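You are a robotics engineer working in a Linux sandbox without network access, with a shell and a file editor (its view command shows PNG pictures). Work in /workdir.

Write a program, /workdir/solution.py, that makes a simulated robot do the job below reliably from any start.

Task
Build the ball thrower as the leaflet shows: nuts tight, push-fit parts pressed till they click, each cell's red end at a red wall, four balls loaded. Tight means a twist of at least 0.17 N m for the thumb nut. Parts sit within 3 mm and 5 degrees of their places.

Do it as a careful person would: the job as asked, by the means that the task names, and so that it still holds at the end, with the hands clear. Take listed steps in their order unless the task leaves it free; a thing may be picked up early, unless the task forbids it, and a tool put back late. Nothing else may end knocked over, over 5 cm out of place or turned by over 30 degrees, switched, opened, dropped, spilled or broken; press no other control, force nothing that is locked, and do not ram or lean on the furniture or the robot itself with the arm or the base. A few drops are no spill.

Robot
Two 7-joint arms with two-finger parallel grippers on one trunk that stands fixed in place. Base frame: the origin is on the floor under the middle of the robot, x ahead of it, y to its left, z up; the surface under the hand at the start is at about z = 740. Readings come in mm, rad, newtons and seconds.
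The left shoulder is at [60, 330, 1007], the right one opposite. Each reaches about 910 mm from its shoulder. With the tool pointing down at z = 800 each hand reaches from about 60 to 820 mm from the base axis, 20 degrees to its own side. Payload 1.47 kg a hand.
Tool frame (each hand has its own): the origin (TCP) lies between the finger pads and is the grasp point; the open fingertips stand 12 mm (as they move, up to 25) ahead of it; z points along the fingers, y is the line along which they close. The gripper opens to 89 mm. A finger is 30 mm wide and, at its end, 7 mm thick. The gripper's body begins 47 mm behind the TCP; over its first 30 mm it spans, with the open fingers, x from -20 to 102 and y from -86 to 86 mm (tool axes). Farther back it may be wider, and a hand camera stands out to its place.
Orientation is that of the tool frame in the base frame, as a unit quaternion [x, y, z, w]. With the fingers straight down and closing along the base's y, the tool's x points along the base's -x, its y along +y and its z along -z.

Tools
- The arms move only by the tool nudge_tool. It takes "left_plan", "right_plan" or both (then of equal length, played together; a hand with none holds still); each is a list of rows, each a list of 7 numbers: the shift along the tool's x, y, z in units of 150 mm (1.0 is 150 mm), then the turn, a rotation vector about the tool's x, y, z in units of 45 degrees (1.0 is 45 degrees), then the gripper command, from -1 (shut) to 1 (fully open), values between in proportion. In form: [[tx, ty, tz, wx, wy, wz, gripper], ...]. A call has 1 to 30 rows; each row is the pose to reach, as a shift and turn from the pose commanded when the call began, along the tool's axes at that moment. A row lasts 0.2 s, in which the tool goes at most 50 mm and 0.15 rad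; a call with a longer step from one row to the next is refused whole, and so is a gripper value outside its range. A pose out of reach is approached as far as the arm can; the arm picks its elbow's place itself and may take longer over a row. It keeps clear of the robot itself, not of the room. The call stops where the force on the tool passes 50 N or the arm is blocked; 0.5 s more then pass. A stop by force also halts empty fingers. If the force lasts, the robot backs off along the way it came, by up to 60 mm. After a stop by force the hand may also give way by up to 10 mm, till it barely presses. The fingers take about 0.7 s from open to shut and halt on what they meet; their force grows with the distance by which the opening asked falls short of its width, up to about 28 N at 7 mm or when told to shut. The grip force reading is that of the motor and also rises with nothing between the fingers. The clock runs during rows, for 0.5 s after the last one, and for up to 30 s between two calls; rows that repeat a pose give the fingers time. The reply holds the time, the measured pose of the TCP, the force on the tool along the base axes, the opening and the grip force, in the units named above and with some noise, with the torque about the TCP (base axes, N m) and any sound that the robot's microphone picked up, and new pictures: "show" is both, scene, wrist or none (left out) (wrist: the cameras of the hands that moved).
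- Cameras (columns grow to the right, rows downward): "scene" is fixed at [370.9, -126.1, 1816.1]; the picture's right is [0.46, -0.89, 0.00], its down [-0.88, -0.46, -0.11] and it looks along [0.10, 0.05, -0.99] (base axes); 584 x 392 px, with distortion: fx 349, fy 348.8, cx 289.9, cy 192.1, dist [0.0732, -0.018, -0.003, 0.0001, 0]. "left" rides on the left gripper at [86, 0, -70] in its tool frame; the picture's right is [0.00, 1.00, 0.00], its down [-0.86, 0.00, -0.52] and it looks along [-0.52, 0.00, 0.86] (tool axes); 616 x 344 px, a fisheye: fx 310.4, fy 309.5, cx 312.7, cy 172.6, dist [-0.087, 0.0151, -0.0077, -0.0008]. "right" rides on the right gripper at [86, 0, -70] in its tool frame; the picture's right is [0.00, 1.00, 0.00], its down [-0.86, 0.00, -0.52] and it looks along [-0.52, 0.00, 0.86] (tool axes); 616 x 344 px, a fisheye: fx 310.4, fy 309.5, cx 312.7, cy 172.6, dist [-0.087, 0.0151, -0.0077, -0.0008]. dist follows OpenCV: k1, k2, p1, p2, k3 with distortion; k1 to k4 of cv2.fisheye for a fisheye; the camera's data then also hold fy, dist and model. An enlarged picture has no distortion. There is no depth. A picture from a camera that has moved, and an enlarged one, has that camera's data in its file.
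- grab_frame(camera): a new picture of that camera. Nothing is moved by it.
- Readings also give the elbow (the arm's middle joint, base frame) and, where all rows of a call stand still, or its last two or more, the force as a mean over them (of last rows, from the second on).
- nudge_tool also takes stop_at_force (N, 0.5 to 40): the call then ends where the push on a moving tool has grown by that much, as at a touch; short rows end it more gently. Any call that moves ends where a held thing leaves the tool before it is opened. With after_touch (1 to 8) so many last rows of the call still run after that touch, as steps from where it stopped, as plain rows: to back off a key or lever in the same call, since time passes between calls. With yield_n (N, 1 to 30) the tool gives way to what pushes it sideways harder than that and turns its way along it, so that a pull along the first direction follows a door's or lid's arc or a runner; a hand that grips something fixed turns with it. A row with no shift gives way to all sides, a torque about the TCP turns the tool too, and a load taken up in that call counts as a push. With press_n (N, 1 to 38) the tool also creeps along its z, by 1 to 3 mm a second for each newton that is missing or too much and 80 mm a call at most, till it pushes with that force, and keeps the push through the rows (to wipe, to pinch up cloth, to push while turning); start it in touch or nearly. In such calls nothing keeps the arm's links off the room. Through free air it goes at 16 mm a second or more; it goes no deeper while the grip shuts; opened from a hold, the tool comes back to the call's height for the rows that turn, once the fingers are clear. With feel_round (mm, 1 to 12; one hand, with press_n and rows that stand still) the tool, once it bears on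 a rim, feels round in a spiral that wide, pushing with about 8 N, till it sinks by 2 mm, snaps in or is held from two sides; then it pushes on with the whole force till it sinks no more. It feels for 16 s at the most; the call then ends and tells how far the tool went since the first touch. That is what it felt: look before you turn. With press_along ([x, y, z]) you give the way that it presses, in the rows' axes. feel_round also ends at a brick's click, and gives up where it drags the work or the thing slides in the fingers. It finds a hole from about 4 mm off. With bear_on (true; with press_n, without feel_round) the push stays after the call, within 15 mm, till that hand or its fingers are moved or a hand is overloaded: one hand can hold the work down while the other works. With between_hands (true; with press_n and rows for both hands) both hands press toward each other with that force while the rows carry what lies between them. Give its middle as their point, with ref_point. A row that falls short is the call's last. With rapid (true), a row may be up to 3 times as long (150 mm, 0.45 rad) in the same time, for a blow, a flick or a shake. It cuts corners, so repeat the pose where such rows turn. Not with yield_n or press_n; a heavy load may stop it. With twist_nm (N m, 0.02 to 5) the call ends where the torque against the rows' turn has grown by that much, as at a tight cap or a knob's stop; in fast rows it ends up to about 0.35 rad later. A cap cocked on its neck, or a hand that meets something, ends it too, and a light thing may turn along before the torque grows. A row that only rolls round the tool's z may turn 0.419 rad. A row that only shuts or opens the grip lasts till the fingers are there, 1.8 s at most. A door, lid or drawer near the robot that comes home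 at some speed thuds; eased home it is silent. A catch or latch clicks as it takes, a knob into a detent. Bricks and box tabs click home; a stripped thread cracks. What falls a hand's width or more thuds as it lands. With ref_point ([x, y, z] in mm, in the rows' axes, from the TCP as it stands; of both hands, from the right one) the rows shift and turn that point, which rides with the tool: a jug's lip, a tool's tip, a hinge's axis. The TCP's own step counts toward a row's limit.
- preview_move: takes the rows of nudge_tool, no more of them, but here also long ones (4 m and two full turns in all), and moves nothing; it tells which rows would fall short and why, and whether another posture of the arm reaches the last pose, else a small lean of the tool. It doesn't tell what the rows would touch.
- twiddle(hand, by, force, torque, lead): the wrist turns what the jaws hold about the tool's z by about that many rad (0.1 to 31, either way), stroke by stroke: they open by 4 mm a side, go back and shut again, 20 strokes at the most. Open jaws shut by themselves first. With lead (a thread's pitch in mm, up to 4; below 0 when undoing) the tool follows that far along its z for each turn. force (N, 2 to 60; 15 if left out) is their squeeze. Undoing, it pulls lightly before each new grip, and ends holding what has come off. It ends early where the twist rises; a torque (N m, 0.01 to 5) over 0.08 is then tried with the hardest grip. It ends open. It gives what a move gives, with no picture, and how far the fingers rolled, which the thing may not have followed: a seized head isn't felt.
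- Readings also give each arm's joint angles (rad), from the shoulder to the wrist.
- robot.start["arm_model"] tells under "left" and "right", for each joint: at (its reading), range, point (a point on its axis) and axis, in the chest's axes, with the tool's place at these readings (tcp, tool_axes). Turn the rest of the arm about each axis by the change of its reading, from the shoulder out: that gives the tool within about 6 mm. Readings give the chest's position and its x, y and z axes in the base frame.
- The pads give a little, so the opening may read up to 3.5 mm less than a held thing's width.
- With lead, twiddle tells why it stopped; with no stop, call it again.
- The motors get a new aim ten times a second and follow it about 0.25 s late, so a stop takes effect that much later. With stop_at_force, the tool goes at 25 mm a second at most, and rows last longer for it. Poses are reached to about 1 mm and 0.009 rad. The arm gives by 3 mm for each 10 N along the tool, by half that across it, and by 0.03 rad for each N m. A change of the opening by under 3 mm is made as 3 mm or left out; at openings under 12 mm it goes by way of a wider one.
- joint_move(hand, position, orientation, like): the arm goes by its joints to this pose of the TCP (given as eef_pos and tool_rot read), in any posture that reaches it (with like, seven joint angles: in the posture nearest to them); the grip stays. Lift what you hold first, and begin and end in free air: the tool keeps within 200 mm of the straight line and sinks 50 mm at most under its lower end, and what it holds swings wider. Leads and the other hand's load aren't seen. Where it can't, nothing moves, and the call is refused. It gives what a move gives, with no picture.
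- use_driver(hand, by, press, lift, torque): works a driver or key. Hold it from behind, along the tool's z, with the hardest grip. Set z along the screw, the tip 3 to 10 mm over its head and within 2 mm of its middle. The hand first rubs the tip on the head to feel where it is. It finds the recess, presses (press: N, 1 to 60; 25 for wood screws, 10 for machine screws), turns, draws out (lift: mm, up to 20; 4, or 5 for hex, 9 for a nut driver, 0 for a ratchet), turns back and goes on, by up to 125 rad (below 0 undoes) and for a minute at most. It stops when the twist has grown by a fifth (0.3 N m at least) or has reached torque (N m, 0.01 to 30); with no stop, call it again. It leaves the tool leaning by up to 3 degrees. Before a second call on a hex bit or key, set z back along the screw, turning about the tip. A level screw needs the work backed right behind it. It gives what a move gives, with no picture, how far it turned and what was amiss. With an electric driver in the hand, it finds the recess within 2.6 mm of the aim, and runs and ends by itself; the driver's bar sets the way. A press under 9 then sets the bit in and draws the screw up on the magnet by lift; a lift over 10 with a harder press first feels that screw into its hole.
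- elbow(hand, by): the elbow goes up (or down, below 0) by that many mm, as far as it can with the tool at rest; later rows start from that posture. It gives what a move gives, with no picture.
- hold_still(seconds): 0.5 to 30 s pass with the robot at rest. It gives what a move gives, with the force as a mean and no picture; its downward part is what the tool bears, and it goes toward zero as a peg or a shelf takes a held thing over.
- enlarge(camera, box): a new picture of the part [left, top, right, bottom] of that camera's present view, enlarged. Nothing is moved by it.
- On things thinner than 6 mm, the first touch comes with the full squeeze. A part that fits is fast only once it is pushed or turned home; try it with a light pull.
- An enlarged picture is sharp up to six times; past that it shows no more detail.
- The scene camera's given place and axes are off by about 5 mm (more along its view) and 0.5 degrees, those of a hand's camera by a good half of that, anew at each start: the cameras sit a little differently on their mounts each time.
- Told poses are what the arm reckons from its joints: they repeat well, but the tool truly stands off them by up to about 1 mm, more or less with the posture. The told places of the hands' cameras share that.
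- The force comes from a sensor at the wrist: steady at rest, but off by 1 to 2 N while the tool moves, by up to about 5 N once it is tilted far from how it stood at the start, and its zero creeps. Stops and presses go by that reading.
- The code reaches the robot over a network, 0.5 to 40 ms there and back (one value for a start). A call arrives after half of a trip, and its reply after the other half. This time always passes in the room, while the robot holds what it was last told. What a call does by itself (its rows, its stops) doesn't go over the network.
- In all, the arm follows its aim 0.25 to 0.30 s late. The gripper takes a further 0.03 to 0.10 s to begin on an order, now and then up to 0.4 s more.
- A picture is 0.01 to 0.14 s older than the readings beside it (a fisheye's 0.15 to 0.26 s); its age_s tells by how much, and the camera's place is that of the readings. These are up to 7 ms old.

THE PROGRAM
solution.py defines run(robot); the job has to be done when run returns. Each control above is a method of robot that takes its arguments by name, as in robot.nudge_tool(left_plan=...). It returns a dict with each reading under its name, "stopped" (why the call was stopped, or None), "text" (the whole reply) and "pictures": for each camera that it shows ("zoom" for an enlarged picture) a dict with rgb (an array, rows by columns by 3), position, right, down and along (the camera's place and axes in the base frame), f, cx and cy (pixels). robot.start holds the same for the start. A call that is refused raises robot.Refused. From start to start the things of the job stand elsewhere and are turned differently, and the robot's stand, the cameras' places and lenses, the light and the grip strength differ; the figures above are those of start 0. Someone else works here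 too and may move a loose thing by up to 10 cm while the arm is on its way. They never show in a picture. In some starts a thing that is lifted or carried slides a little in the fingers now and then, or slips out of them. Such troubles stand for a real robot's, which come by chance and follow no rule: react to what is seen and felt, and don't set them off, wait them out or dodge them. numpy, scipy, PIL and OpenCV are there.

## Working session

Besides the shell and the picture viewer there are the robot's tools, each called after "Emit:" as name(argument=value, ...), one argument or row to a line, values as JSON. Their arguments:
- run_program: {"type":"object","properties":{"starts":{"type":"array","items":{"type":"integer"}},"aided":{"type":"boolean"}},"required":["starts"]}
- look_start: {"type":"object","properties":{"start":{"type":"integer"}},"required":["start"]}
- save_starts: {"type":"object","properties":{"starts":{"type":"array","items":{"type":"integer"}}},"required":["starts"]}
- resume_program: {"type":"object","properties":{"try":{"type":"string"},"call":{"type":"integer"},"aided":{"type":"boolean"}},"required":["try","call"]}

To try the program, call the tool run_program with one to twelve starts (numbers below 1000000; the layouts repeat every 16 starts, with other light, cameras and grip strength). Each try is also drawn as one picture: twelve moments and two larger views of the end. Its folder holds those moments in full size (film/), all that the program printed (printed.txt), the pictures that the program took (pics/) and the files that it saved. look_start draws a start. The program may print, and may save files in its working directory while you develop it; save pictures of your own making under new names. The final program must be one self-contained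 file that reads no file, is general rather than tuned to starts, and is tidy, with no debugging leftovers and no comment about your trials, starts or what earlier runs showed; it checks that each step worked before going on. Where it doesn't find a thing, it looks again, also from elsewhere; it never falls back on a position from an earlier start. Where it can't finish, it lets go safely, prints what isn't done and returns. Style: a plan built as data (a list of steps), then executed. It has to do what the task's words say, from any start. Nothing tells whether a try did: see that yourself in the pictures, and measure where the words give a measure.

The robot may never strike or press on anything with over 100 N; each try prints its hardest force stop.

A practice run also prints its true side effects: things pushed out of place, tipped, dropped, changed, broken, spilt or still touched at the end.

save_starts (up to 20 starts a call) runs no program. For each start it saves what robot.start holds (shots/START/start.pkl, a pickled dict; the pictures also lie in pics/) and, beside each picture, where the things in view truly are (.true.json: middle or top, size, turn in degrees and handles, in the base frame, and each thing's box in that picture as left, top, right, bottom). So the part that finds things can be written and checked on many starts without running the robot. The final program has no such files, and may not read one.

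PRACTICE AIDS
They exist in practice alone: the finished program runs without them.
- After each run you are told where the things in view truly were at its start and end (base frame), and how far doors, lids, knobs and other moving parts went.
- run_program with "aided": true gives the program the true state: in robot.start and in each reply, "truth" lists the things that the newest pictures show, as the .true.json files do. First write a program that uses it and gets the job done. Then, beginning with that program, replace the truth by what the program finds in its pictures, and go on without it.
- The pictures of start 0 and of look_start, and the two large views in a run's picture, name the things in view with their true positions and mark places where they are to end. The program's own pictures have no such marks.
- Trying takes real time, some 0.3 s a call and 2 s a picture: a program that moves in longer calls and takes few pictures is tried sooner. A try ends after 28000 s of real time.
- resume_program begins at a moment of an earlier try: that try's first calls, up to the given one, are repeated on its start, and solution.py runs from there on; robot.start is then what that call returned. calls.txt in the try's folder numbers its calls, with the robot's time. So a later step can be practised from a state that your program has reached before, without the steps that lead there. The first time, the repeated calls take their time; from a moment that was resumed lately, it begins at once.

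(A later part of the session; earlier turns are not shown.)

View /tmp/o.png

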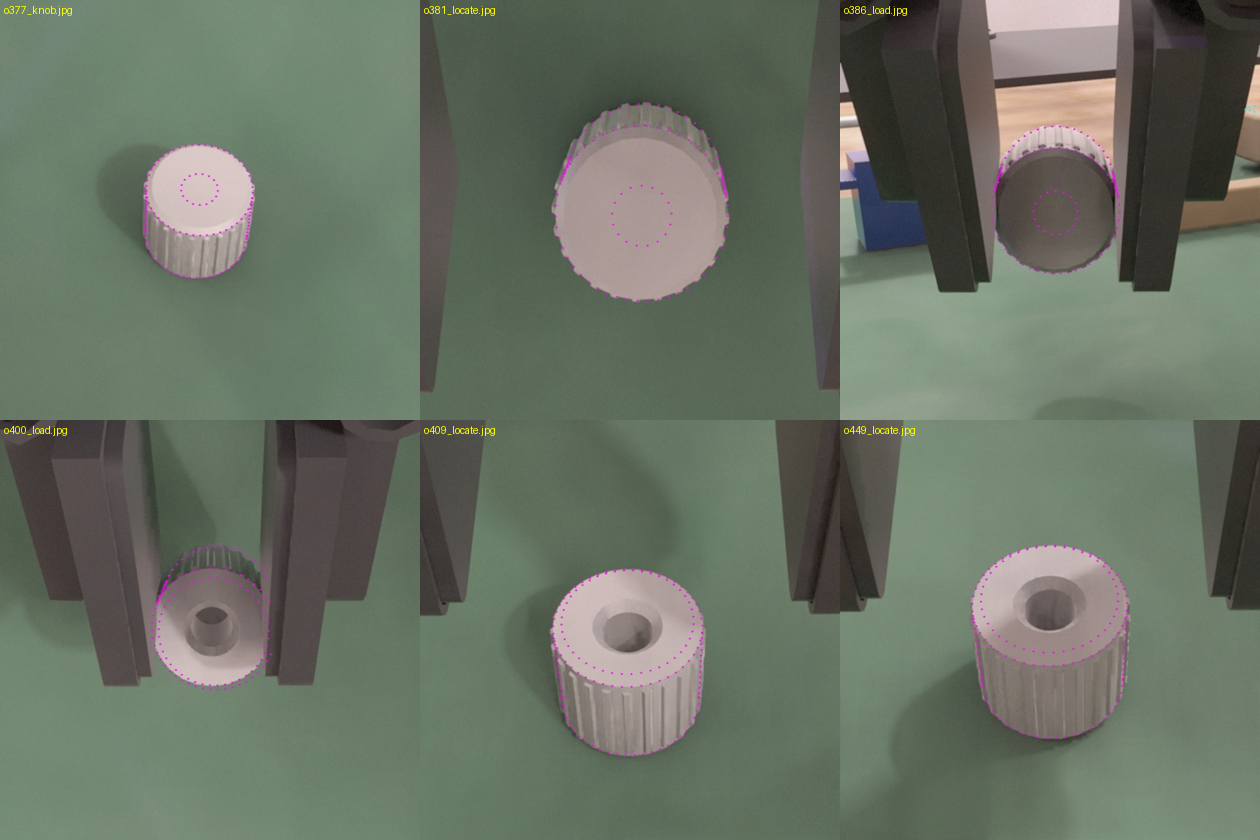

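```bash
cd /workdir; sed -n '/=== 0/,/=== 2/p' runs/035_start23/log.txt | grep -v "pressed to\|touch at" | sed 's/ F \[[^]]*\] M \[[^]]*\]//' | cut -c1-210
```

```text
=== 0 left motor after call 36 t=39.5 real 410
  #38 base [-1.23 -2.14  0.11] camera dz 2.7 sup 0.47 0.42 level 748.7
     #39 [59.5]  {'stop_at_force': 3} p [563.3  24.2 789.2] w 0.0 | stopped in row 15 (right hand): touch
  #38 base [ 0.36  0.66 -0.  ] camera dz 1.5 sup 0.46 0.47 level 747.5
  gauged right level 747.5 mount [ 1.19 -0.48 -5.39]
     #42 [67.6] joint_move {'hand': 'right'} p [ 480.3 -310.1 1007.3] w 0.0 | 
     #43 [69.5] joint_move {'hand': 'right'} p [ 249.6 -354.7 1006.7] w 0.0 | 
     #44 [71.5] joint_move {'hand': 'left'} p [ 480.6  309.8 1006.4] w 88.8 | 
  #46 base [ 0.45  1.51 -0.14] camera dz -0.7 sup 0.44 0.44 level 747.5
     #47 [82.0]  {'stop_at_force': 3} p [561.9  25.  790.6] w 0.0 | stopped in row 14 (left hand): touch
  #46 base [ 0.7  -0.62 -0.01] camera dz 0.7 sup 0.44 0.45 level 748.9
  gauged left level 748.9 mount [-1.42  1.95  6.02]
  plan left cost 4.0 lean 0,0 w 24 from [-170.33    5.31    0.07] up [0. 0. 1.] cpu 0.8
  #50 [88.2] looked round left eye [-112.93  -52.83  171.56] missing [] cpu 0.0 level 748.2
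  #51 located motor [-170.47    4.75    0.39] flat True sup 0.64
     #52 [92.7]  {'stop_at_force': 6} p [627.7 191.2 787.3] w 38.1 | 
  [93.8] picked w 24.3 in hand vs plan [-0.33  0.32  0.53 -0.3   0.42  0.44] sup 0.62
     #55 [99.0]  {} p [580.6  69.5 832.1] w 10.8 | stopped in row 16 (left hand): the held thing left the tool; the commanded pose is now the measured one
PRINT left motor: the left hand did not arrive (stopped in row 16 (left hand): the held thing left the tool; the commanded pose is now the measured one)
   #59 identify motor at [-76.49  -4.07  30.41] up [-0.89  0.43  0.15] sup 0.48 match 0.65 flat False sure True cpu 1.8
  #58 [103.4] looked round left eye [ 11.3  -84.64 232.75] missing [] cpu 2.1 level 748.2
  plan left cost 31.5 lean 8,0 w 24 from [-76.49  -4.07  30.41] up [-0.89  0.43  0.15] RELAY to [-342.43   24.29   12.1 ] up [-1. -0.  0.] cpu 16.3
     #61 [129.7]  {'stop_at_force': 6} p [620.6 102.9 835.4] w 38.4 | 
  #62 [129.7] looked round left eye [-23.69 -65.59 140.7 ] missing [] cpu 0.0 level 748.2
  #63 located motor [-75.34  -4.96  31.6 ] flat False sup 0.18
     #64 [132.7]  {'stop_at_force': 6} p [620.3 102.  804.2] w 38.4 | 
  [134.5] picked w 24.0 in hand vs plan [ 0.97  0.33  1.15 -0.07 -0.74 -0.05] sup 0.58
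  #69 load moved [ 0.63 -0.25  0.07  0.    0.05  0.05] sup [0.58, 0.6] w 24.0
     #70 [148.7]  {'stop_at_force': 3} p [652.5 351.  783.8] w 24.0 | stopped in row 9 (left hand): touch
  plan left cost 4.0 lean 0,0 w 24 from [-230.39    5.25    0.07] up [0. 0. 1.] cpu 2.9
     #74 [166.3]  {'stop_at_force': 6} p [632.5 249.7 853. ] w 38.4 | 
  #75 [166.3] looked round left eye [-148.12    2.37  170.98] missing [] cpu 0.0 level 748.2
  #76 located motor [-230.23    5.11    0.31] flat True sup 0.57
     #77 [170.9]  {'stop_at_force': 6} p [631.5 250.7 787.3] w 38.4 | 
  [172.0] picked w 24.3 in hand vs plan [-0.74  0.16 -0.05 -0.24 -0.04 -0.39] sup 0.59
  #81 base [-0.34  0.22 -0.01] camera dz -1.1 sup 0.42 0.40 level 748.2
  #81 load moved [ 0.14 -0.04 -0.09 -0.17 -0.04 -0.01] sup [0.62] w 24.3
     #82 [180.2]  {'stop_at_force': 4.0} p [566.9  72.1 819.1] w 24.3 | 
     #83 [183.0]  {'stop_at_force': 4.0} p [566.7  72.  806. ] w 24.3 | stopped in row 9 (left hand): touch
     #84 [185.6]  {'press_n': 1, 'yield_n': 1.5} p [566.6  72.  806. ] w 24.3 | 
  inserted True clicked False off [ 0.26  0.04  0.9   0.17 -0.04  0.  ]
  #87 base [0.01 0.14 0.05] camera dz -0.8 sup 0.49 0.42 level 748.2
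  #87 [189.0] inspect fitted [ 0.36 -0.11  1.05  0.06 -0.2   0.  ] sup 0.73 (1.41) match 0.65 view 0.89
=== 1 right motor after call 87 t=189.0 real 621
  plan left cost 18.0 lean 50,40 w 24 from [-343.05   24.29   11.75] up [-1.   -0.01  0.  ] RELAY to [-259.14   -3.3     0.  ] up [0. 0. 1.] cpu 4.7
  #90 [205.8] looked round left eye [-315.35    7.43  170.45] missing [] cpu 0.0 level 748.2
  #91 located motor [-343.67   24.54   12.23] flat True sup 0.48
     #92 [209.2]  {'stop_at_force': 6} p [642.3 332.8 777.2] w 38.1 | 
  [210.5] picked w 24.0 in hand vs plan [ 0.49  0.04 -0.34  0.13  0.12  0.12] sup 0.47
  #97 load moved [-1.21  0.78 -0.58 -0.1  -0.04  0.08] sup [0.55, 0.59] w 24.0
     #98 [224.8]  {'stop_at_force': 3} p [611.3 270.3 782.1] w 24.0 | stopped in row 10 (left hand): touch
  plan left cost 4.1 lean 0,0 w 24 from [-259.63   -3.8     0.61] up [-0.  0.  1.] cpu 0.2
  #102 [231.8] looked round left eye [-185.22  -39.5   172.17] missing [] cpu 0.0 level 748.2
  #103 located motor [-258.16   -3.16    0.31] flat True sup 0.56
     #104 [236.9]  {'stop_at_force': 6} p [626.2 279.3 787.3] w 38.1 | 
  [238.2] picked w 24.3 in hand vs plan [-0.46  0.31  0.14  0.31 -0.17  0.12] sup 0.60
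     #107 [241.2]  {} p [623.1 206.8 830.6] w 8.1 | stopped in row 9 (left hand): the held thing left the tool; the commanded pose is now the measured one
PRINT right motor: the left hand did not arrive (stopped in row 9 (left hand): the held thing left the tool; the commanded pose is now the measured one)
   #111 identify motor at [-201.85   11.26   11.85] up [1.   0.   0.01] sup 0.54 match 0.83 flat True sure True cpu 1.3
  #110 [245.1] looked round left eye [-115.85  -35.06  233.14] missing [] cpu 1.5 level 748.2
  plan left cost 29.9 lean 10,10 w 24 from [-201.85   11.26   11.85] up [1.   0.   0.01] RELAY to [-330.64   37.19   12.1 ] up [-1. -0.  0.] cpu 6.7
     #113 [264.8]  {'stop_at_force': 6} p [642.  225.7 813.1] w 38.1 | 
  #114 [264.8] looked round left eye [-149.71  -56.36  115.66] missing [] cpu 0.0 level 748.2
   #115 identify motor at [-201.78   11.69   12.26] up [ 0.2  -0.98  0.  ] sup 0.43 match 0.89 flat True sure True cpu 1.4
  #115 located motor [-201.78   11.69   12.26] flat True sup 0.43
     #116 [270.1]  {'stop_at_force': 6} p [643.5 225.  780.5] w 38.1 | 
  [271.4] picked w 24.0 in hand vs plan [ 0.18  0.5  -0.43  0.53  0.   -0.12] sup 0.58
  #121 load moved [ 0.24 -0.32  0.89 -0.02  0.88 -0.1 ] sup [0.42, 0.53] w 24.0
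     #122 [284.1]  {'stop_at_force': 3} p [665.4 345.8 780.6] w 24.0 | stopped in row 9 (left hand): touch
  plan left cost 17.8 lean 40,50 w 24 from [-331.03   37.44   11.98] up [-1. -0. -0.] RELAY to [-239.7     5.97    0.  ] up [0. 0. 1.] cpu 6.3
     #127 [308.1]  {'stop_at_force': 6} p [642.5 332.7 814.4] w 38.4 | 
  #128 [308.1] looked round left eye [-252.51  -76.26   64.41] missing [] cpu 0.0 level 748.2
  #129 located motor [-331.67   37.45   12.64] flat True sup 0.59
     #130 [311.3]  {'stop_at_force': 6} p [643.3 332.7 782. ] w 38.4 | 
  [312.6] picked w 24.0 in hand vs plan [-0.39  0.13  0.37 -0.29 -0.16  0.16] sup 0.71
     #133 [319.8]  {} p [615.9 270.1 816.5] w 24.0 | ELBOW [ 228.   386.8 1245.9] j1 -0.476
     #134 [321.7]  {} p [616.  269.3 816.8] w 24.0 | left hand out of reach, approached as far as the arm can: row 4 (row 4: joint 5, 7 at its end (1 is at the shoulder); short by 2.0 mm and 0.14 rad) / ELBOW [
     #135 [322.7]  {} p [616.1 268.3 817.5] w 24.0 | left hand out of reach, approached as far as the arm can: row 1 (row 1: joint 5, 7 at its end (1 is at the shoulder); short by 3.0 mm and 0.122 rad) / ELBOW 
PRINT right motor: the left hand did not arrive (out of reach)
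     #136 [324.8]  {} p [620.2 275.8 814.5] w 24.0 | left hand out of reach, approached as far as the arm can: row 4 (row 4: joint 5, 7 at its end (1 is at the shoulder); short by 9.0 mm and 0.017 rad) / ELBOW 
     #137 [329.5]  {} p [642.2 330.  807. ] w 24.0 | ELBOW [ 226.9  489.9 1194. ] j1 -0.97
     #138 [331.6]  {} p [643.8 332.5 801.3] w 24.0 | ELBOW [ 236.1  494.1 1183. ] j1 -0.951
  #139 load moved [-0.6   0.3  -0.04 -0.01 -0.04 -0.05] sup [0.68, 0.68] w 24.0
     #140 [334.6]  {'stop_at_force': 3} p [643.2 332.1 781.6] w 24.0 | stopped in row 9 (left hand): touch / ELBOW [ 245.  495. 1172.] j1 -0.922
     #141 [335.8]  {} p [643.2 332.1 781.5] w 32.1 | ELBOW [ 245.  495. 1172.] j1 -0.922
     #142 [337.5]  {} p [642.3 332.1 815.8] w 32.1 | ELBOW [ 229.1  490.  1193. ] j1 -0.967
     #143 [339.4]  {} p [642.7 332.1 851.7] w 32.1 | ELBOW [ 213.1  487.1 1207.9] j1 -1.026
  plan left cost 19.6 lean 50,40 w 11 from [-331.33   37.38   12.56] up [ 1.  0. -0.] RELAY to [-239.7     5.97    0.  ] up [0. 0. 1.] cpu 7.4
     #144 [352.1]  {} p [ 480.4  310.  1007.6] w 32.1 | ELBOW [ 113.   523.1 1227. ] j1 -1.546
     #145 [355.3] joint_move {'hand': 'left'} p [ 479.5  310.  1006.8] w 32.1 | 
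     #148 [368.6]  {'stop_at_force': 6} p [621.5 319.7 814.9] w 25.2 | ELBOW [ 217.   346.1 1260.2] j1 -0.218
  #149 [368.6] looked round left eye [-300.67  -10.38  171.85] missing [] cpu 0.0 level 748.2
  #150 located motor [-331.65   38.53   12.25] flat True sup 0.50
     #151 [372.0]  {'stop_at_force': 6} p [623.  321.  778.5] w 25.2 | ELBOW [ 241.2  351.2 1243. ] j1 -0.211
     #152 [373.3]  {} p [622.9 320.6 777.7] w 10.8 | ELBOW [ 241.1  351.  1241.8] j1 -0.211
  [373.3] picked w 10.8 in hand vs plan [-1.1  -0.59 -0.17 -0.33  0.1   0.06] sup 0.43
  #156 load moved [-2.13 -0.41  3.42  0.89  3.07 -0.79] sup [0.21, 0.28] w 8.1
     #157 [384.2]  {'stop_at_force': 3} p [618.4 250.4 825.7] w 8.1 | stopped in row 3 (left hand): touch
  plan left cost 4.2 lean 2,0 w 24 from [-241.59    8.8    18.36] up [-0.03 -0.01  1.  ] cpu 0.2
     #160 [390.4]  {} p [637.6 263.3 908.3] w 38.1 | ELBOW [ 236.1  354.  1245.8] j1 -0.267
     #161 [392.7]  {'stop_at_force': 6} p [638.3 263.3 872.4] w 37.5 | ELBOW [ 245.8  356.2 1238.1] j1 -0.258
  #162 [392.7] looked round left eye [-171.02  -23.57  193.  ] missing [] cpu 0.0 level 748.2
   #163 identify motor at [-240.36    8.88    1.59] up [ 0. -0.  1.] sup 0.65 match 0.78 flat False sure True cpu 60.4
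  #163 located motor [-240.36    8.88    1.59] flat False sup 0.36
  re-plan [ -0.52  -0.65 -16.79  -0.13  -2.18   0.  ]
  plan left cost 4.2 lean 0,0 w 24 from [-240.36    8.88    1.59] up [ 0.01 -0.    1.  ] cpu 0.2
     #164 [424.9]  {} p [637.2 260.7 909.2] w 38.1 | ELBOW [ 231.8  346.1 1250. ] j1 -0.215
     #165 [428.4]  {'stop_at_force': 6} p [636.7 260.4 854.5] w 37.5 | ELBOW [ 246.8  349.  1237.8] j1 -0.204
  #166 [428.4] looked round left eye [-159.82   -6.32  172.27] missing [] cpu 0.0 level 748.2
  #167 located motor [-240.01    9.01    1.45] flat False sup 0.56
     #168 [432.9]  {'stop_at_force': 6} p [637.3 260.  788.6] w 38.1 | ELBOW [ 270.9  349.  1216.1] j1 -0.175
     #169 [434.0]  {} p [637.1 260.  789.4] w 24.3 | ELBOW [ 270.2  349.1 1217. ] j1 -0.175
  [434.0] picked w 24.3 in hand vs plan [-0.39  0.2  -1.45  0.07  0.46 -0.37] sup 0.63
  #172 base [-0.14  0.11 -0.04] camera dz -1.2 sup 0.44 0.43 level 748.2
  #172 load moved [ 0.22  0.1  -0.17 -0.12  0.07 -0.01] sup [0.63] w 24.3
     #173 [442.5]  {'stop_at_force': 4.0} p [560.7 -22.9 821.4] w 24.3 | 
     #174 [445.2]  {'stop_at_force': 4.0} p [559.7 -23.3 807.4] w 24.3 | stopped in row 9 (left hand): touch
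     #175 [447.3]  {'press_n': 1, 'yield_n': 1.5} p [559.6 -23.1 807.4] w 24.3 | 
  inserted True clicked False off [ 0.31 -0.56  0.97  0.06 -0.11 -0.  ]
  #178 base [-0.15  0.04  0.  ] camera dz -1.1 sup 0.45 0.45 level 748.2
  #178 [450.6] inspect fitted [ 0.19 -0.35  1.09  0.06 -0.25 -0.  ] sup 0.69 (1.33) match 0.75 view 0.89
=== 2 left spacer after call 178 t=450.6 real 1402
```

```bash
cd /workdir; sed -n '/=== 9/,/=== 11/p' runs/035_start23/log.txt | grep -v "pressed to\|touch at" | sed 's/ F \[[^]]*\] M \[[^]]*\]//' | cut -c1-210; sed -n '/=== 14/,$p' runs/035_start23/log.txt | cut -c1-200; grep "ELBOW" runs/035_start23/log.txt | sed 's/ F \[[^]]*\] M \[[^]]*\]//' | cut -c1-200
```

```text
=== 9 front cell after call 431 t=908.7 real 2266
  plan left cost 19.7 lean 30,30 w 18.3 from [334.65 -41.2    5.49] up [-1. -0.  0.] RELAY to [-200.     -3.03    9.12] up [1. 0. 0.] cpu 4.2
     #433 [918.7] joint_move {'hand': 'right'} p [ 480.3 -309.7 1006.7] w 63.9 | 
     #434 [921.2] joint_move {'hand': 'right'} p [ 249.9 -354.6 1006.9] w 64.5 | 
     #435 [923.2] joint_move {'hand': 'left'} p [ 480.2  310.2 1007.3] w 32.7 | 
  #438 [931.2] looked round left eye [368.16 -38.88 156.9 ] missing ['control board'] cpu 0.0 level 748.2
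  #439 located cell [334.29 -40.65   9.57] flat True sup 0.68
     #440 [933.9]  {'stop_at_force': 6} p [ 537.1 -301.9  781.1] w 32.7 | 
  [935.2] picked w 18.3 in hand vs plan [-0.18 -0.15 -0.46 -0.22  0.07 -0.49] sup 0.53
  #445 load moved [ 0.6   0.12  0.28 -0.01  0.05 -0.  ] sup [0.52, 0.53] w 18.3
     #446 [951.1]  {'stop_at_force': 3} p [620.3 226.9 781.5] w 18.3 | stopped in row 9 (left hand): touch
  plan left cost 6.7 lean 10,10 w 18.3 from [-200.11   -2.94    9.5 ] up [1. 0. 0.] cpu 1.3
  #450 [958.7] looked round left eye [-147.16   35.25  139.58] missing ['control board'] cpu 0.0 level 748.2
  #451 located cell [-200.51   -3.06    9.22] flat True sup 0.82
     #452 [961.5]  {'stop_at_force': 6} p [620.  228.  778.8] w 32.1 | 
  [962.8] picked w 18.3 in hand vs plan [ 0.16 -0.55  0.36 -0.53 -0.17  0.01] sup 0.69
  #456 base [ 0.98  0.92 -0.14] camera dz -0.7 sup 0.49 0.50 level 748.2
  #456 load moved [-0.09  0.52  0.08 -0.03  0.07  0.02] sup [0.58] w 18.0
     #457 [970.1]  {'stop_at_force': 4.0} p [632.1 105.4 824. ] w 18.0 | 
     #458 [972.0]  {'stop_at_force': 3} p [632.6 105.6 817.9] w 0.0 | stopped in row 4 (left hand): touch
     #459 [973.7]  {'stop_at_force': 2} p [632.5 105.8 818.1] w 0.0 | stopped in row 5 (left hand): touch
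     #460 [975.3]  {'stop_at_force': 4.0} p [632.5 105.  817.7] w 0.0 | stopped in row 5 (left hand): touch
     #461 [976.5]  {'stop_at_force': 4.0} p [633.  105.3 817.1] w 0.0 | stopped in row 3 (left hand): touch
     #462 [978.6]  {'press_n': 7, 'yield_n': 1.5} p [632.6 104.9 816.8] w 0.0 | 
     #463 [996.1]  {'press_n': 22, 'feel_round': 2} p [632.5 106.1 816.2] w 0.0 | the left tool went since the first touch: [-0.1, 1.1, -0.5]
     #464 [998.2]  {'press_n': 1, 'yield_n': 1.5} p [630.1 107.9 816.9] w 0.0 | 
  inserted False clicked False off [-3.95 -1.73 18.09 -0.51  3.25 -0.78]
PRINT front cell: it has slipped in the fingers
   #470 identify cell at [-78.15  16.24  36.1 ] up [ 0.97 -0.06  0.22] sup 0.78 match 0.94 flat False sure True cpu 0.9
  #469 [1006.1] looked round left eye [-17.17 -32.54 232.76] missing ['control board'] cpu 1.2 level 748.2
     #472 [1012.7] joint_move {'hand': 'left'} p [ 480.3  310.3 1007.3] w 88.8 | 
     #473 [1014.6] joint_move {'hand': 'left'} p [ 249.8  355.3 1007.2] w 88.8 | 
     #474 [1017.2] joint_move {'hand': 'right'} p [ 479.6 -310.2 1007.4] w 64.5 | 
     #476 [1023.4]  {'stop_at_force': 6} p [ 614.3 -237.5  915.6] w 88.8 | 
   #478 identify control board at [141.74  39.98  -0.23] up [-0.  0.  1.] sup 0.42 match 0.80 flat True sure True cpu 1.7
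  #477 [1023.4] looked round right eye [185.58 -19.8  241.85] missing [] cpu 2.0 level 748.2
  plan left cost 7.2 lean 23,10 w 18.3 from [-78.15  16.24  36.1 ] up [ 0.97 -0.06  0.22] cpu 1.1
     #480 [1031.0] joint_move {'hand': 'right'} p [ 479.9 -309.9 1007.1] w 88.8 | 
     #481 [1032.9] joint_move {'hand': 'right'} p [ 249.6 -355.  1007.4] w 88.8 | 
     #482 [1035.0] joint_move {'hand': 'left'} p [ 480.3  310.4 1007. ] w 88.8 | 
     #484 [1042.8]  {'stop_at_force': 6} p [632.  108.1 842.5] w 32.1 | 
  #485 [1042.8] looked round left eye [-36.99  16.77 187.22] missing [] cpu 0.0 level 748.2
  #486 located cell [-77.25  16.3   37.18] flat False sup 0.00
     #487 [1045.8]  {'stop_at_force': 6} p [632.1 107.5 805.9] w 32.1 | 
  [1046.9] picked w 18.3 in hand vs plan [-0.48 -0.01 -0.27 -0.13 -0.26  0.45] sup 0.56
  #491 base [ 0.12  0.19 -0.04] camera dz -0.7 sup 0.51 0.52 level 748.2
  #491 load moved [-0.56 -0.12  0.04 -0.05  0.03  0.42] sup [0.64] w 18.3
     #492 [1051.2]  {'stop_at_force': 4.0} p [631.6 104.  824.1] w 18.3 | 
     #493 [1052.5]  {'stop_at_force': 3} p [632.  104.3 814.9] w 18.3 | 
     #494 [1055.5]  {'stop_at_force': 2} p [632.2 107.6 815.6] w 18.3 | stopped in row 11 (left hand): touch
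     #495 [1057.6]  {'stop_at_force': 4.0} p [631.7 103.4 812.7] w 15.9 | 
     #496 [1059.0]  {'stop_at_force': 4.0} p [632.1 103.6 810.9] w 15.6 | stopped in row 4 (left hand): touch
     #497 [1061.1]  {'press_n': 7, 'yield_n': 1.5} p [632.7 102.7 814.7] w 0.0 | 
     #498 [1078.0]  {'press_n': 22, 'feel_round': 2} p [631.6 102.4 814.6] w 0.0 | the left tool went since the first touch: [-1.2, -0.2, 0.0]
     #499 [1079.9]  {'press_n': 1, 'yield_n': 1.5} p [630.8 103.6 814.9] w 0.0 | stopped in row 4 (left hand): the held thing left the tool; the commanded pose is now the measured one
  inserted False clicked False off [-0.92 -1.09 15.4   0.39  0.11  0.36]
PRINT front cell: it has slipped in the fingers
   #505 identify cell at [-78.19  16.43  32.98] up [-0.88  0.47  0.12] sup 0.75 match 0.95 flat False sure True cpu 1.0
  #504 [1088.0] looked round left eye [-18.2  -33.01 232.85] missing [] cpu 1.2 level 748.2
     #507 [1096.2]  {'stop_at_force': 6} p [631.7  99.3 839.2] w 0.0 | 
  #508 base [-0.18  0.31 -0.08] camera dz -1.1 sup 0.56 0.57 level 748.2
  #508 [1096.2] inspect fitted [-0.46 -0.1   4.91 -2.61 -0.29  0.  ] sup 0.59 (0.84) match 0.88 view 0.90
     #510 [1102.6]  {'stop_at_force': 6} p [631.4  99.8 823. ] w 0.0 | 
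     #511 [1104.8]  {'stop_at_force': 4.0} p [632.1  99.7 815.1] w 0.0 | stopped in row 7 (left hand): touch
     #512 [1106.8]  {'press_n': 30, 'yield_n': 1.5} p [632.8  98.6 810.3] w 0.0 | heard: snap
     #513 [1109.0]  {'press_n': 1, 'yield_n': 1.5} p [626.9 100.7 810.7] w 0.0 | 
  #515 base [-0.02 -0.32  0.03] camera dz -0.8 sup 0.60 0.60 level 748.2
  #515 [1110.7] inspect fitted [ 0.08 -0.3  -0.03 -0.09  0.37 -0.  ] sup 0.83 (1.18) match 0.93 view 0.87
=== 10 back cell after call 515 t=1110.7 real 2662
  plan right cost 17.1 lean 29,30 w 18.3 from [330.25  14.18   8.75] up [-1.    0.   -0.01] RELAY to [-196.54   -8.53    9.12] up [-1. -0.  0.] cpu 1.1
     #517 [1119.1] joint_move {'hand': 'left'} p [ 479.7  310.2 1007.3] w 0.0 | 
     #518 [1121.0] joint_move {'hand': 'left'} p [ 250.1  355.2 1006.7] w 0.0 | 
     #519 [1122.8] joint_move {'hand': 'right'} p [ 480.3 -309.2 1006.7] w 88.8 | 
  #521 [1128.0] looked round right eye [215.47  13.27  82.2 ] missing [] cpu 0.0 level 748.2
  #522 located cell [329.95  14.33   7.34] flat False sup 0.69
     #523 [1130.9]  {'stop_at_force': 6} p [ 592.2 -304.5  776.4] w 32.7 | 
  [1132.2] picked w 18.3 in hand vs plan [-0.43  0.79  0.72 -0.5  -0.15  0.07] sup 0.71
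  #528 load moved [-0.69 -0.9  -0.09  0.1  -0.18  0.44] sup [0.64, 0.65] w 18.3
     #529 [1147.4]  {'stop_at_force': 3} p [616.  218.9 775.8] w 18.3 | stopped in row 9 (right hand): touch
  plan left cost 5.7 lean 0,0 w 18.3 from [-196.73   -8.04    7.37] up [-1.  0.  0.] cpu 0.1
     #533 [1158.6] joint_move {'hand': 'right'} p [ 479.9 -310.1 1006.5] w 26.1 | 
     #534 [1160.5] joint_move {'hand': 'right'} p [ 249.4 -354.9 1006.9] w 26.1 | 
     #535 [1163.2] joint_move {'hand': 'left'} p [ 479.4  310.3 1007.9] w 0.0 | 
  #538 [1172.2] looked round left eye [-244.55   58.08  121.22] missing [] cpu 0.0 level 748.2
  #539 located cell [-196.32   -6.23    8.96] flat True sup 0.73
     #540 [1174.9]  {'stop_at_force': 6} p [620.2 219.5 776.5] w 32.1 | 
  [1176.0] picked w 18.3 in hand vs plan [-0.44 -0.15  0.04 -0.46 -0.11  0.03] sup 0.67
  #545 base [-0.01 -0.04  0.09] camera dz -1.4 sup 0.64 0.63 level 748.2
  #545 load moved [-0.62  0.46 -0.08 -0.    0.02 -0.4 ] sup [0.61, 0.64] w 18.3
     #546 [1187.1]  {'stop_at_force': 4.0} p [672.2  96.5 821.7] w 18.3 | 
     #547 [1188.4]  {'stop_at_force': 3} p [671.1  97.8 812.7] w 18.3 | 
     #548 [1191.6]  {'stop_at_force': 2} p [671.9 100.3 814.1] w 18.3 | stopped in row 12 (left hand): touch
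     #549 [1193.9]  {'stop_at_force': 4.0} p [672.   96.2 807.3] w 18.3 | 
     #550 [1195.8]  {'stop_at_force': 4.0} p [671.6  95.5 802.8] w 18.3 | stopped in row 6 (left hand): touch
     #551 [1197.9]  {'press_n': 22, 'yield_n': 1.5} p [671.7  95.4 796.3] w 18.3 | heard: snap
     #552 [1200.0]  {'press_n': 1, 'yield_n': 1.5} p [670.3  96.1 796.5] w 18.3 | 
  inserted True clicked True off [-0.46 -1.17 -0.08  0.25  0.07 -0.05]
  #555 base [-0.21 -0.28  0.31] camera dz -1.3 sup 0.64 0.64 level 748.2
  #555 [1203.3] inspect fitted [ 0.67  0.01  0.72 -0.23 -0.09 -0.  ] sup 0.87 (1.24) match 0.89 view 0.92
=== 11 control board after call 555 t=1203.3 real 2828
=== 14 feeder after call 606 t=1292.5 real 2995
  plan left cost 4.4 lean 0,0 w 54 from [-176.55   86.3     0.6 ] up [-0.  0.  1.] cpu 0.3
CAPPED
END 1297.9 real 3001 cpu 207
     #133 [319.8]  {} p [615.9 270.1 816.5] w 24.0 | ELBOW [ 228.   386.8 1245.9] j1 -0.476
     #134 [321.7]  {} p [616.  269.3 816.8] w 24.0 | left hand out of reach, approached as far as the arm can: row 4 (row 4: joint 5, 7 at its end (1 is at the shoulder); short by 2.0 mm and 0.14 rad)
     #135 [322.7]  {} p [616.1 268.3 817.5] w 24.0 | left hand out of reach, approached as far as the arm can: row 1 (row 1: joint 5, 7 at its end (1 is at the shoulder); short by 3.0 mm and 0.122 rad
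     #136 [324.8]  {} p [620.2 275.8 814.5] w 24.0 | left hand out of reach, approached as far as the arm can: row 4 (row 4: joint 5, 7 at its end (1 is at the shoulder); short by 9.0 mm and 0.017 rad
     #137 [329.5]  {} p [642.2 330.  807. ] w 24.0 | ELBOW [ 226.9  489.9 1194. ] j1 -0.97
     #138 [331.6]  {} p [643.8 332.5 801.3] w 24.0 | ELBOW [ 236.1  494.1 1183. ] j1 -0.951
     #140 [334.6]  {'stop_at_force': 3} p [643.2 332.1 781.6] w 24.0 | stopped in row 9 (left hand): touch / ELBOW [ 245.  495. 1172.] j1 -0.922
     #141 [335.8]  {} p [643.2 332.1 781.5] w 32.1 | ELBOW [ 245.  495. 1172.] j1 -0.922
     #142 [337.5]  {} p [642.3 332.1 815.8] w 32.1 | ELBOW [ 229.1  490.  1193. ] j1 -0.967
     #143 [339.4]  {} p [642.7 332.1 851.7] w 32.1 | ELBOW [ 213.1  487.1 1207.9] j1 -1.026
     #144 [352.1]  {} p [ 480.4  310.  1007.6] w 32.1 | ELBOW [ 113.   523.1 1227. ] j1 -1.546
     #148 [368.6]  {'stop_at_force': 6} p [621.5 319.7 814.9] w 25.2 | ELBOW [ 217.   346.1 1260.2] j1 -0.218
     #151 [372.0]  {'stop_at_force': 6} p [623.  321.  778.5] w 25.2 | ELBOW [ 241.2  351.2 1243. ] j1 -0.211
     #152 [373.3]  {} p [622.9 320.6 777.7] w 10.8 | ELBOW [ 241.1  351.  1241.8] j1 -0.211
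     #160 [390.4]  {} p [637.6 263.3 908.3] w 38.1 | ELBOW [ 236.1  354.  1245.8] j1 -0.267
     #161 [392.7]  {'stop_at_force': 6} p [638.3 263.3 872.4] w 37.5 | ELBOW [ 245.8  356.2 1238.1] j1 -0.258
     #164 [424.9]  {} p [637.2 260.7 909.2] w 38.1 | ELBOW [ 231.8  346.1 1250. ] j1 -0.215
     #165 [428.4]  {'stop_at_force': 6} p [636.7 260.4 854.5] w 37.5 | ELBOW [ 246.8  349.  1237.8] j1 -0.204
     #168 [432.9]  {'stop_at_force': 6} p [637.3 260.  788.6] w 38.1 | ELBOW [ 270.9  349.  1216.1] j1 -0.175
     #169 [434.0]  {} p [637.1 260.  789.4] w 24.3 | ELBOW [ 270.2  349.1 1217. ] j1 -0.175
```

```bash
cd /workdir; cat dev/t10.py; cat dev/t21.py | head -30; sed -n 1,208p src/20_shape.py
```

```text
import sys,pickle,json,time
sys.path.insert(0,'/workdir/dev')
exec(open('/workdir/dev/core.py').read())
np.set_printoptions(precision=2,suppress=True,linewidth=200)
KN={'base':BASE,'plate':PLATE,'motor':MOTOR,'spacer':SPACER,'nut':NUT,'wheel':WHEEL,'cell':CELL,'board':BOARD,'knob':KNOB,'servo':SERVO,'feeder':FEEDER,'tube':TUBE,'ball':BALL}
LAY=[('base',0,0,0,0),('plate',170,35.5,10,90),('motor',-170,5.5,0,0),('motor',-230,5.5,0,0),('spacer',-170,-59,0,0),('spacer',-225,-59,0,0),('nut',-289,-54,0,0),('nut',-349,-54,0,0),
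('wheel',245,155.5,0,0),('wheel',335,155.5,0,0),('cell',330,0.4,9.2,0),('cell',330,-54.6,9.2,0),('board',255,15.3,0,0),('knob',255,77.3,0,0),('servo',245,-54.6,0,0),('feeder',-175.3,84.5,0,0),('tube',-86.4,164,0,0)]+[('ball',x,y,20,0) for x in(-250,-320) for y in (85,155)]
def truth(i):
    T={}
    for c in ['scene','left','right']:
        for t in json.load(open(f'/workdir/shots/{i%16}/pics/000_{c}.true.json'))['things']: T.setdefault(t['name'],set()).add(tuple(t['centre']))
    b=np.array(list(T['thrower base'])[0]); b[2]=748
    w=np.mean(list(T['flywheel']),0); n=np.mean(list(T['thumb nut']),0); d=w-n
    yaw=np.degrees(np.arctan2(d[1],d[0])-np.arctan2(155.5+54,290+319))
    O=Pose(b,turn(Z,yaw))
    return [(KN[n],O*Pose((x,y,z),turn(Z,a)@(turn(Y,90) if n=='cell' else np.eye(3)))) for n,x,y,z,a in LAY]
def load(f):
    j=json.load(open(f+'.json')); j['rgb']=cv2.imread(f+'.png')[...,::-1]; return j
if __name__=='__main__':
    for k in KN.values(): print(k.name,[R[2] for R in rests(k)])
    rows=[]
    for s,c in ((96,'left'),(64,'right'),(9,'right')):
        v=View(pickle.load(open(f'/workdir/shots/{s}/start.pkl','rb'))['pictures'][c]); print(v.mat)
        ims=[v.rgb[...,::-1]]+[np.repeat(((v.gain(c)+1)*127).astype(np.uint8)[...,None],3,2) for c in range(1,12)]
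        rows+=[np.hstack(ims[:6]),np.hstack(ims[6:])]
    cv2.imwrite('/tmp/o.png',cv2.resize(np.vstack(rows),None,fx=.52,fy=.52,interpolation=cv2.INTER_AREA))
exec(open('/workdir/dev/t14.py').read())
import re
def bench_of(run,k):
    S=pickle.load(open(f'/workdir/runs/{run}/state{k:02d}.pk','rb')); be=Bench(); P=lambda p:None if p is None else Pose(*p)
    be.level=S['level']; be.bare=np.unpackbits(S['bare'])[:be.bare.size].reshape(be.bare.shape)>0; be.mat,be.mat_size=P(S['mat'][0]),S['mat'][1]
    for t,(s,p,f,k,h) in zip(be.things,S['things']): t.state,t.pose,t.flat,t.step,t.home=s,P(p),f,None if k is None else PLAN[k],h
    return be,S
def getv2(run,n,S):
    v=getv(run,n); side=pickle.load(open(f'/workdir/runs/{run}/v{n:03d}.pk','rb'))[0]
    v.side=side; return v
def base_views(run):
    k=None; out=[]
    for l in open(f'/workdir/runs/{run}/log.txt'):
        m=re.match(r'=== (\d+)',l)
        if m: k=int(m[1])
        m=re.match(r' +#(\d+) base .*dz (\S+)',l)
        if m: out.append((k,int(m[1]),float(m[2])))
    return out
if sys.argv[0].endswith('t21.py'):
  for run in sys.argv[1:]:
    for k,n,dz in base_views(run):
        if abs(dz)<1.3 or not os.path.exists(f'/workdir/runs/{run}/state{k+1:02d}.pk'): continue
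        be,S=bench_of(run,k+1); v=getv(run,n); part=next(t for t in be.things if t.step is PLAN[k])
        th=be.thrower(part); others=[v.fingers,part.solid,(part.kind.shape,part.pose.raised(PLAN[k].entry+9))]; out=[]; f=np.array(PLAN[k].place)
        for sz in (2,0.5,0.1):
            for d in (2,7):
                p,s=fit(v,th,be.base.pose,(d,d,sz,.2,.2,d/3),others,2*d); q=be.base.pose.inverse()(p(f))-f
                out.append(f'[{q[0]:5.1f}{q[1]:5.1f}{q[2]:5.1f}] {s:.2f}')
        print(run[4:],k,n,f'{dz:4.1f}',*out)
# ---------------------------------------------------------------- shapes

class Shape:
    """A part as boxes and turned bodies: its edges, its coloured skin and the room that it fills."""

    def __init__(self, step=2.0):
        self.step = step
        self.edges, self.skin, self.cones, self.boxes, self.tubes, self.balls = [], [], [], [], [], []

    def count(self, length, least=1):
        return max(least, int(length / self.step + 0.4137))

    def line(self, a, b):
        a, b = np.array(a, float), np.array(b, float)
        n = self.count(np.linalg.norm(b - a))
        points = a + np.outer((np.arange(n) + 0.5) / n, b - a)
        self.edges.append(np.hstack([points, np.tile(unit(b - a), (n, 1))]))
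        return self

    def rectangle(self, x0, x1, y0, y1, z):
        corners = [(x0, y0, z), (x1, y0, z), (x1, y1, z), (x0, y1, z)]
        for a, b in zip(corners, corners[1:] + corners[:1]):
            self.line(a, b)
        return self

    def spokes(self, radius):
        n = self.count(2 * np.pi * radius, 12)
        a = (np.arange(n) + 0.5) * 2 * np.pi / n
        return np.stack([np.cos(a), np.sin(a), 0 * a], 1)

    def circle(self, radius, z, at=(0, 0)):
        out = self.spokes(radius)
        self.edges.append(np.hstack([out * radius + [*at, z], np.cross(Z, out)]))
        return self

    def cover(self, points, normals, colour):
        self.skin.append((points, np.broadcast_to(normals, points.shape), colour))

    def box(self, x0, x1, y0, y1, z0, z1, colour, edges="tsb"):
        """edges: which of the top, side and bottom edges can be seen."""
        low, high = np.array([x0, y0, z0], float), np.array([x1, y1, z1], float)
        if "t" in edges:
            self.rectangle(x0, x1, y0, y1, z1)
        if "b" in edges:
            self.rectangle(x0, x1, y0, y1, z0)
        if "s" in edges:
            for x, y in itertools.product((x0, x1), (y0, y1)):
                self.line((x, y, z0), (x, y, z1))
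        ticks = []
        for a, b in zip(low, high):
            n = self.count(b - a)
            ticks.append(a + (b - a) * (np.arange(n) + 0.5) / n)
        for axis, (sign, level) in itertools.product(range(3), ((-1, low), (1, high))):
            face = [[level[i]] if i == axis else ticks[i] for i in range(3)]
            self.cover(np.stack(np.meshgrid(*face), -1).reshape(-1, 3), sign * np.eye(3)[axis], colour)
        self.boxes.append((low, high))
        return self

    def pocket(self, x0, x1, y0, y1, z0, z1, wall, colour):
        """Four walls round a hollow."""
        self.box(x0, x0 + wall, y0, y1, z0, z1, colour, "").box(x1 - wall, x1, y0, y1, z0, z1, colour, "")
        self.box(x0, x1, y0, y0 + wall, z0, z1, colour, "").box(x0, x1, y1 - wall, y1, z0, z1, colour, "")
        for x, y in itertools.product((x0, x1), (y0, y1)):
            self.line((x, y, z0), (x, y, z1))
        return self.rectangle(x0, x1, y0, y1, z0).rectangle(x0, x1, y0, y1, z1)

    def lathe(self, outline, colour, at=(0, 0), bore=0.0, rims=None, clear=False):
        """A turned body. outline: (radius, z) from the bottom up; rims: which of its corners show as edges."""
        outline, centre = np.array(outline, float), np.array([*at, 0.0])
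        for i in range(len(outline)) if rims is None else rims:
            self.circle(*outline[i], at)
        path = np.vstack([(bore, outline[0, 1]), outline, (bore, outline[-1, 1])])
        for a, b in zip(path, path[1:]):
            n = self.count(np.linalg.norm(b - a))
            nr, nz = unit(np.array([b[1] - a[1], a[0] - b[0]]))
            for radius, z in a + np.outer((np.arange(n) + 0.5) / n, b - a):
                out = self.spokes(radius)
                self.cover(centre + out * radius + z * Z, out * nr + nz * Z, colour)
                if b[1] - a[1] > 1.6:
                    self.cones.append((*at, z, radius, (b[0] - a[0]) / (b[1] - a[1])))
        for a, b in zip(outline, outline[1:]):
            cuts = np.linspace(a, b, int(abs(b[0] - a[0]) / 1.5) + 2)
            for (r0, z0), (r1, z1) in zip(cuts, cuts[1:]):
                self.tubes.append((*at, z0, z1, min(r0, r1), bore, clear))
        return self

    def sphere(self, radius, colour):
        a = np.linspace(0.1, np.pi - 0.1, 13)
        self.lathe(np.stack([radius * np.sin(a), -radius * np.cos(a)], 1), colour, rims=())
        self.cones = []
        self.balls.append(radius)
        return self

    def done(self):
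        self.edges = np.vstack(self.edges) if self.edges else np.zeros((0, 6))
        self.cones = np.array(self.cones).reshape(-1, 5)
        self.points = np.vstack([s[0] for s in self.skin])
        self.normals = np.vstack([s[1] for s in self.skin])
        self.colours = np.concatenate([np.full(len(s[0]), s[2]) for s in self.skin])
        self.boxes, self.tubes = np.array(self.boxes).reshape(-1, 2, 3), np.array(self.tubes).reshape(-1, 7)
        self.low, self.high = self.points.min(0), self.points.max(0)
        self.middle, self.radius = (self.low + self.high) / 2, np.linalg.norm(self.high - self.low) / 2
        return self

    def corners(self, margin=0.0):
        return np.array(list(itertools.product(*zip(self.low - margin, self.high + margin))))

    def distance(self, points):
        """How far each of the points (in the shape's frame) is from the solid; below 0 inside it."""
        q = points[:, None]
        x, y, z0, z1, radius, bore, _ = self.tubes.T
        r = np.hypot(q[..., 0] - x, q[..., 1] - y)
        off_tubes = np.stack([np.maximum(r - radius, np.where(bore > 0, bore - r, -radius)),
                              np.maximum(z0 - q[..., 2], q[..., 2] - z1)], -1)
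        off_boxes = np.maximum(self.boxes[:, 0] - q, q - self.boxes[:, 1])
        return np.hstack([np.linalg.norm(np.maximum(off, 0), axis=-1) + np.minimum(off.max(-1), 0)
                          for off in (off_tubes, off_boxes)]).min(1)

    def hides(self, points, eye, play=0.15):
        """Which of the points (in the shape's frame) it hides from the eye."""
        q, way = points[:, None], (eye - points)[:, None] + 1e-9
        a, b = (self.boxes[:, 0] + play - q) / way, (self.boxes[:, 1] - play - q) / way
        gone = (np.maximum(np.minimum(a, b).max(-1), 0) < np.minimum(np.maximum(a, b).min(-1), 1)).any(1)
        x, y, z0, z1, radius, bore, clear = self.tubes.T
        a, b = (z0 + play / 3 - q[..., 2]) / way[..., 2], (z1 - play / 3 - q[..., 2]) / way[..., 2]
        first, last = np.maximum(np.minimum(a, b), 0), np.minimum(np.maximum(a, b), 1)
        dx, dy, wx, wy = q[..., 0] - x, q[..., 1] - y, way[..., 0], way[..., 1]
        closest = np.clip(-(dx * wx + dy * wy) / (wx * wx + wy * wy), first, last)
        least, r0, r1 = (np.hypot(dx + t * wx, dy + t * wy) for t in (closest, first, last))
        return gone | ((first < last) & (least < radius - play) & (np.maximum(r0, r1) > bore + play) & (clear == 0)).any(1)

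    def outline(self, eye):
        """Points and tangents of the edges and of the round bodies' contours, and which of them exist."""
        found, real = [self.edges], [np.ones(len(self.edges), bool)]
        x, y, z, radius, slope = self.cones.T
        cosine = (radius + slope * (eye[2] - z)) / (np.hypot(eye[0] - x, eye[1] - y) + 1e-6)
        for side in (-1, 1):
            a = np.arctan2(eye[1] - y, eye[0] - x) + side * np.arccos(np.clip(cosine, -1, 1))
            out = np.stack([np.cos(a), np.sin(a), 0 * a], 1)
            found.append(np.hstack([self.cones[:, :3] + out * radius[:, None], unit(out * slope[:, None] + Z)]))
            real.append(abs(cosine) < 0.98)
        for radius in self.balls:
            far, way = np.linalg.norm(eye), unit(eye)
            across = unit(np.cross(way, [0.6, 0.8, 0.0]))
            out = self.spokes(radius) @ np.array([across, np.cross(way, across), way])
            ring = way * radius ** 2 / far + out * radius * np.sqrt(1 - (radius / far) ** 2)
            found.append(np.hstack([ring, np.cross(way, out)]))
            real.append(np.ones(len(out), bool))
        found = np.vstack(found)
        return found[:, :3], found[:, 3:], np.concatenate(real)


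class Assembly:
    """A shape with others fixed to it, as far as pictures go: it has the edges of all, and the skin of the first."""

    def __init__(self, shape, fixed):
        self.members = [(shape, Pose()), *fixed]
        self.middle, self.points, self.normals, self.colours = shape.middle, shape.points, shape.normals, shape.colours

    def hides(self, points, eye):
        return hidden(points, eye, self.members)

    def outline(self, eye):
        found = []
        for shape, pose in self.members:
            points, tangents, real = shape.outline(pose.inverse()(eye))
            found.append((pose(points), tangents @ pose.R.T, real))
        return [np.concatenate(each) for each in zip(*found)]


class Squashed:
    """A soft shape as it looks when it is squashed to a share of its width along one direction."""

    def __init__(self, shape, along, share):
        self.shape, self.middle = shape, shape.middle
        self.scale = np.eye(3) + (share - 1) * np.outer(along, along)

    def restored(self, points):
        return (points - self.middle) @ np.linalg.inv(self.scale) + self.middle

    def hides(self, points, eye):
        return self.shape.hides(self.restored(points), self.restored(eye))

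    def outline(self, eye):
        points, tangents, real = self.shape.outline(self.restored(eye))
        return (points - self.middle) @ self.scale + self.middle, unit(tangents @ self.scale), real


def hidden(points, eye, solids):
    """Which points the solids, pairs of a shape and its pose, hide from the eye."""
    gone = np.zeros(len(points), bool)
    for shape, pose in solids:
        back = pose.inverse()
        gone[~gone] = shape.hides(back(points[~gone]), back(eye))
    return gone


def clearance(points, solids, enough=8.0):
    """The least distance from the points to the solids."""
    least = enough
    for shape, pose in solids:
        local = pose.inverse()(points)
        near = local[((local > shape.low - least) & (local < shape.high + least)).all(1)]
        if len(near):
            least = min(least, shape.distance(near).min())
    return least
```

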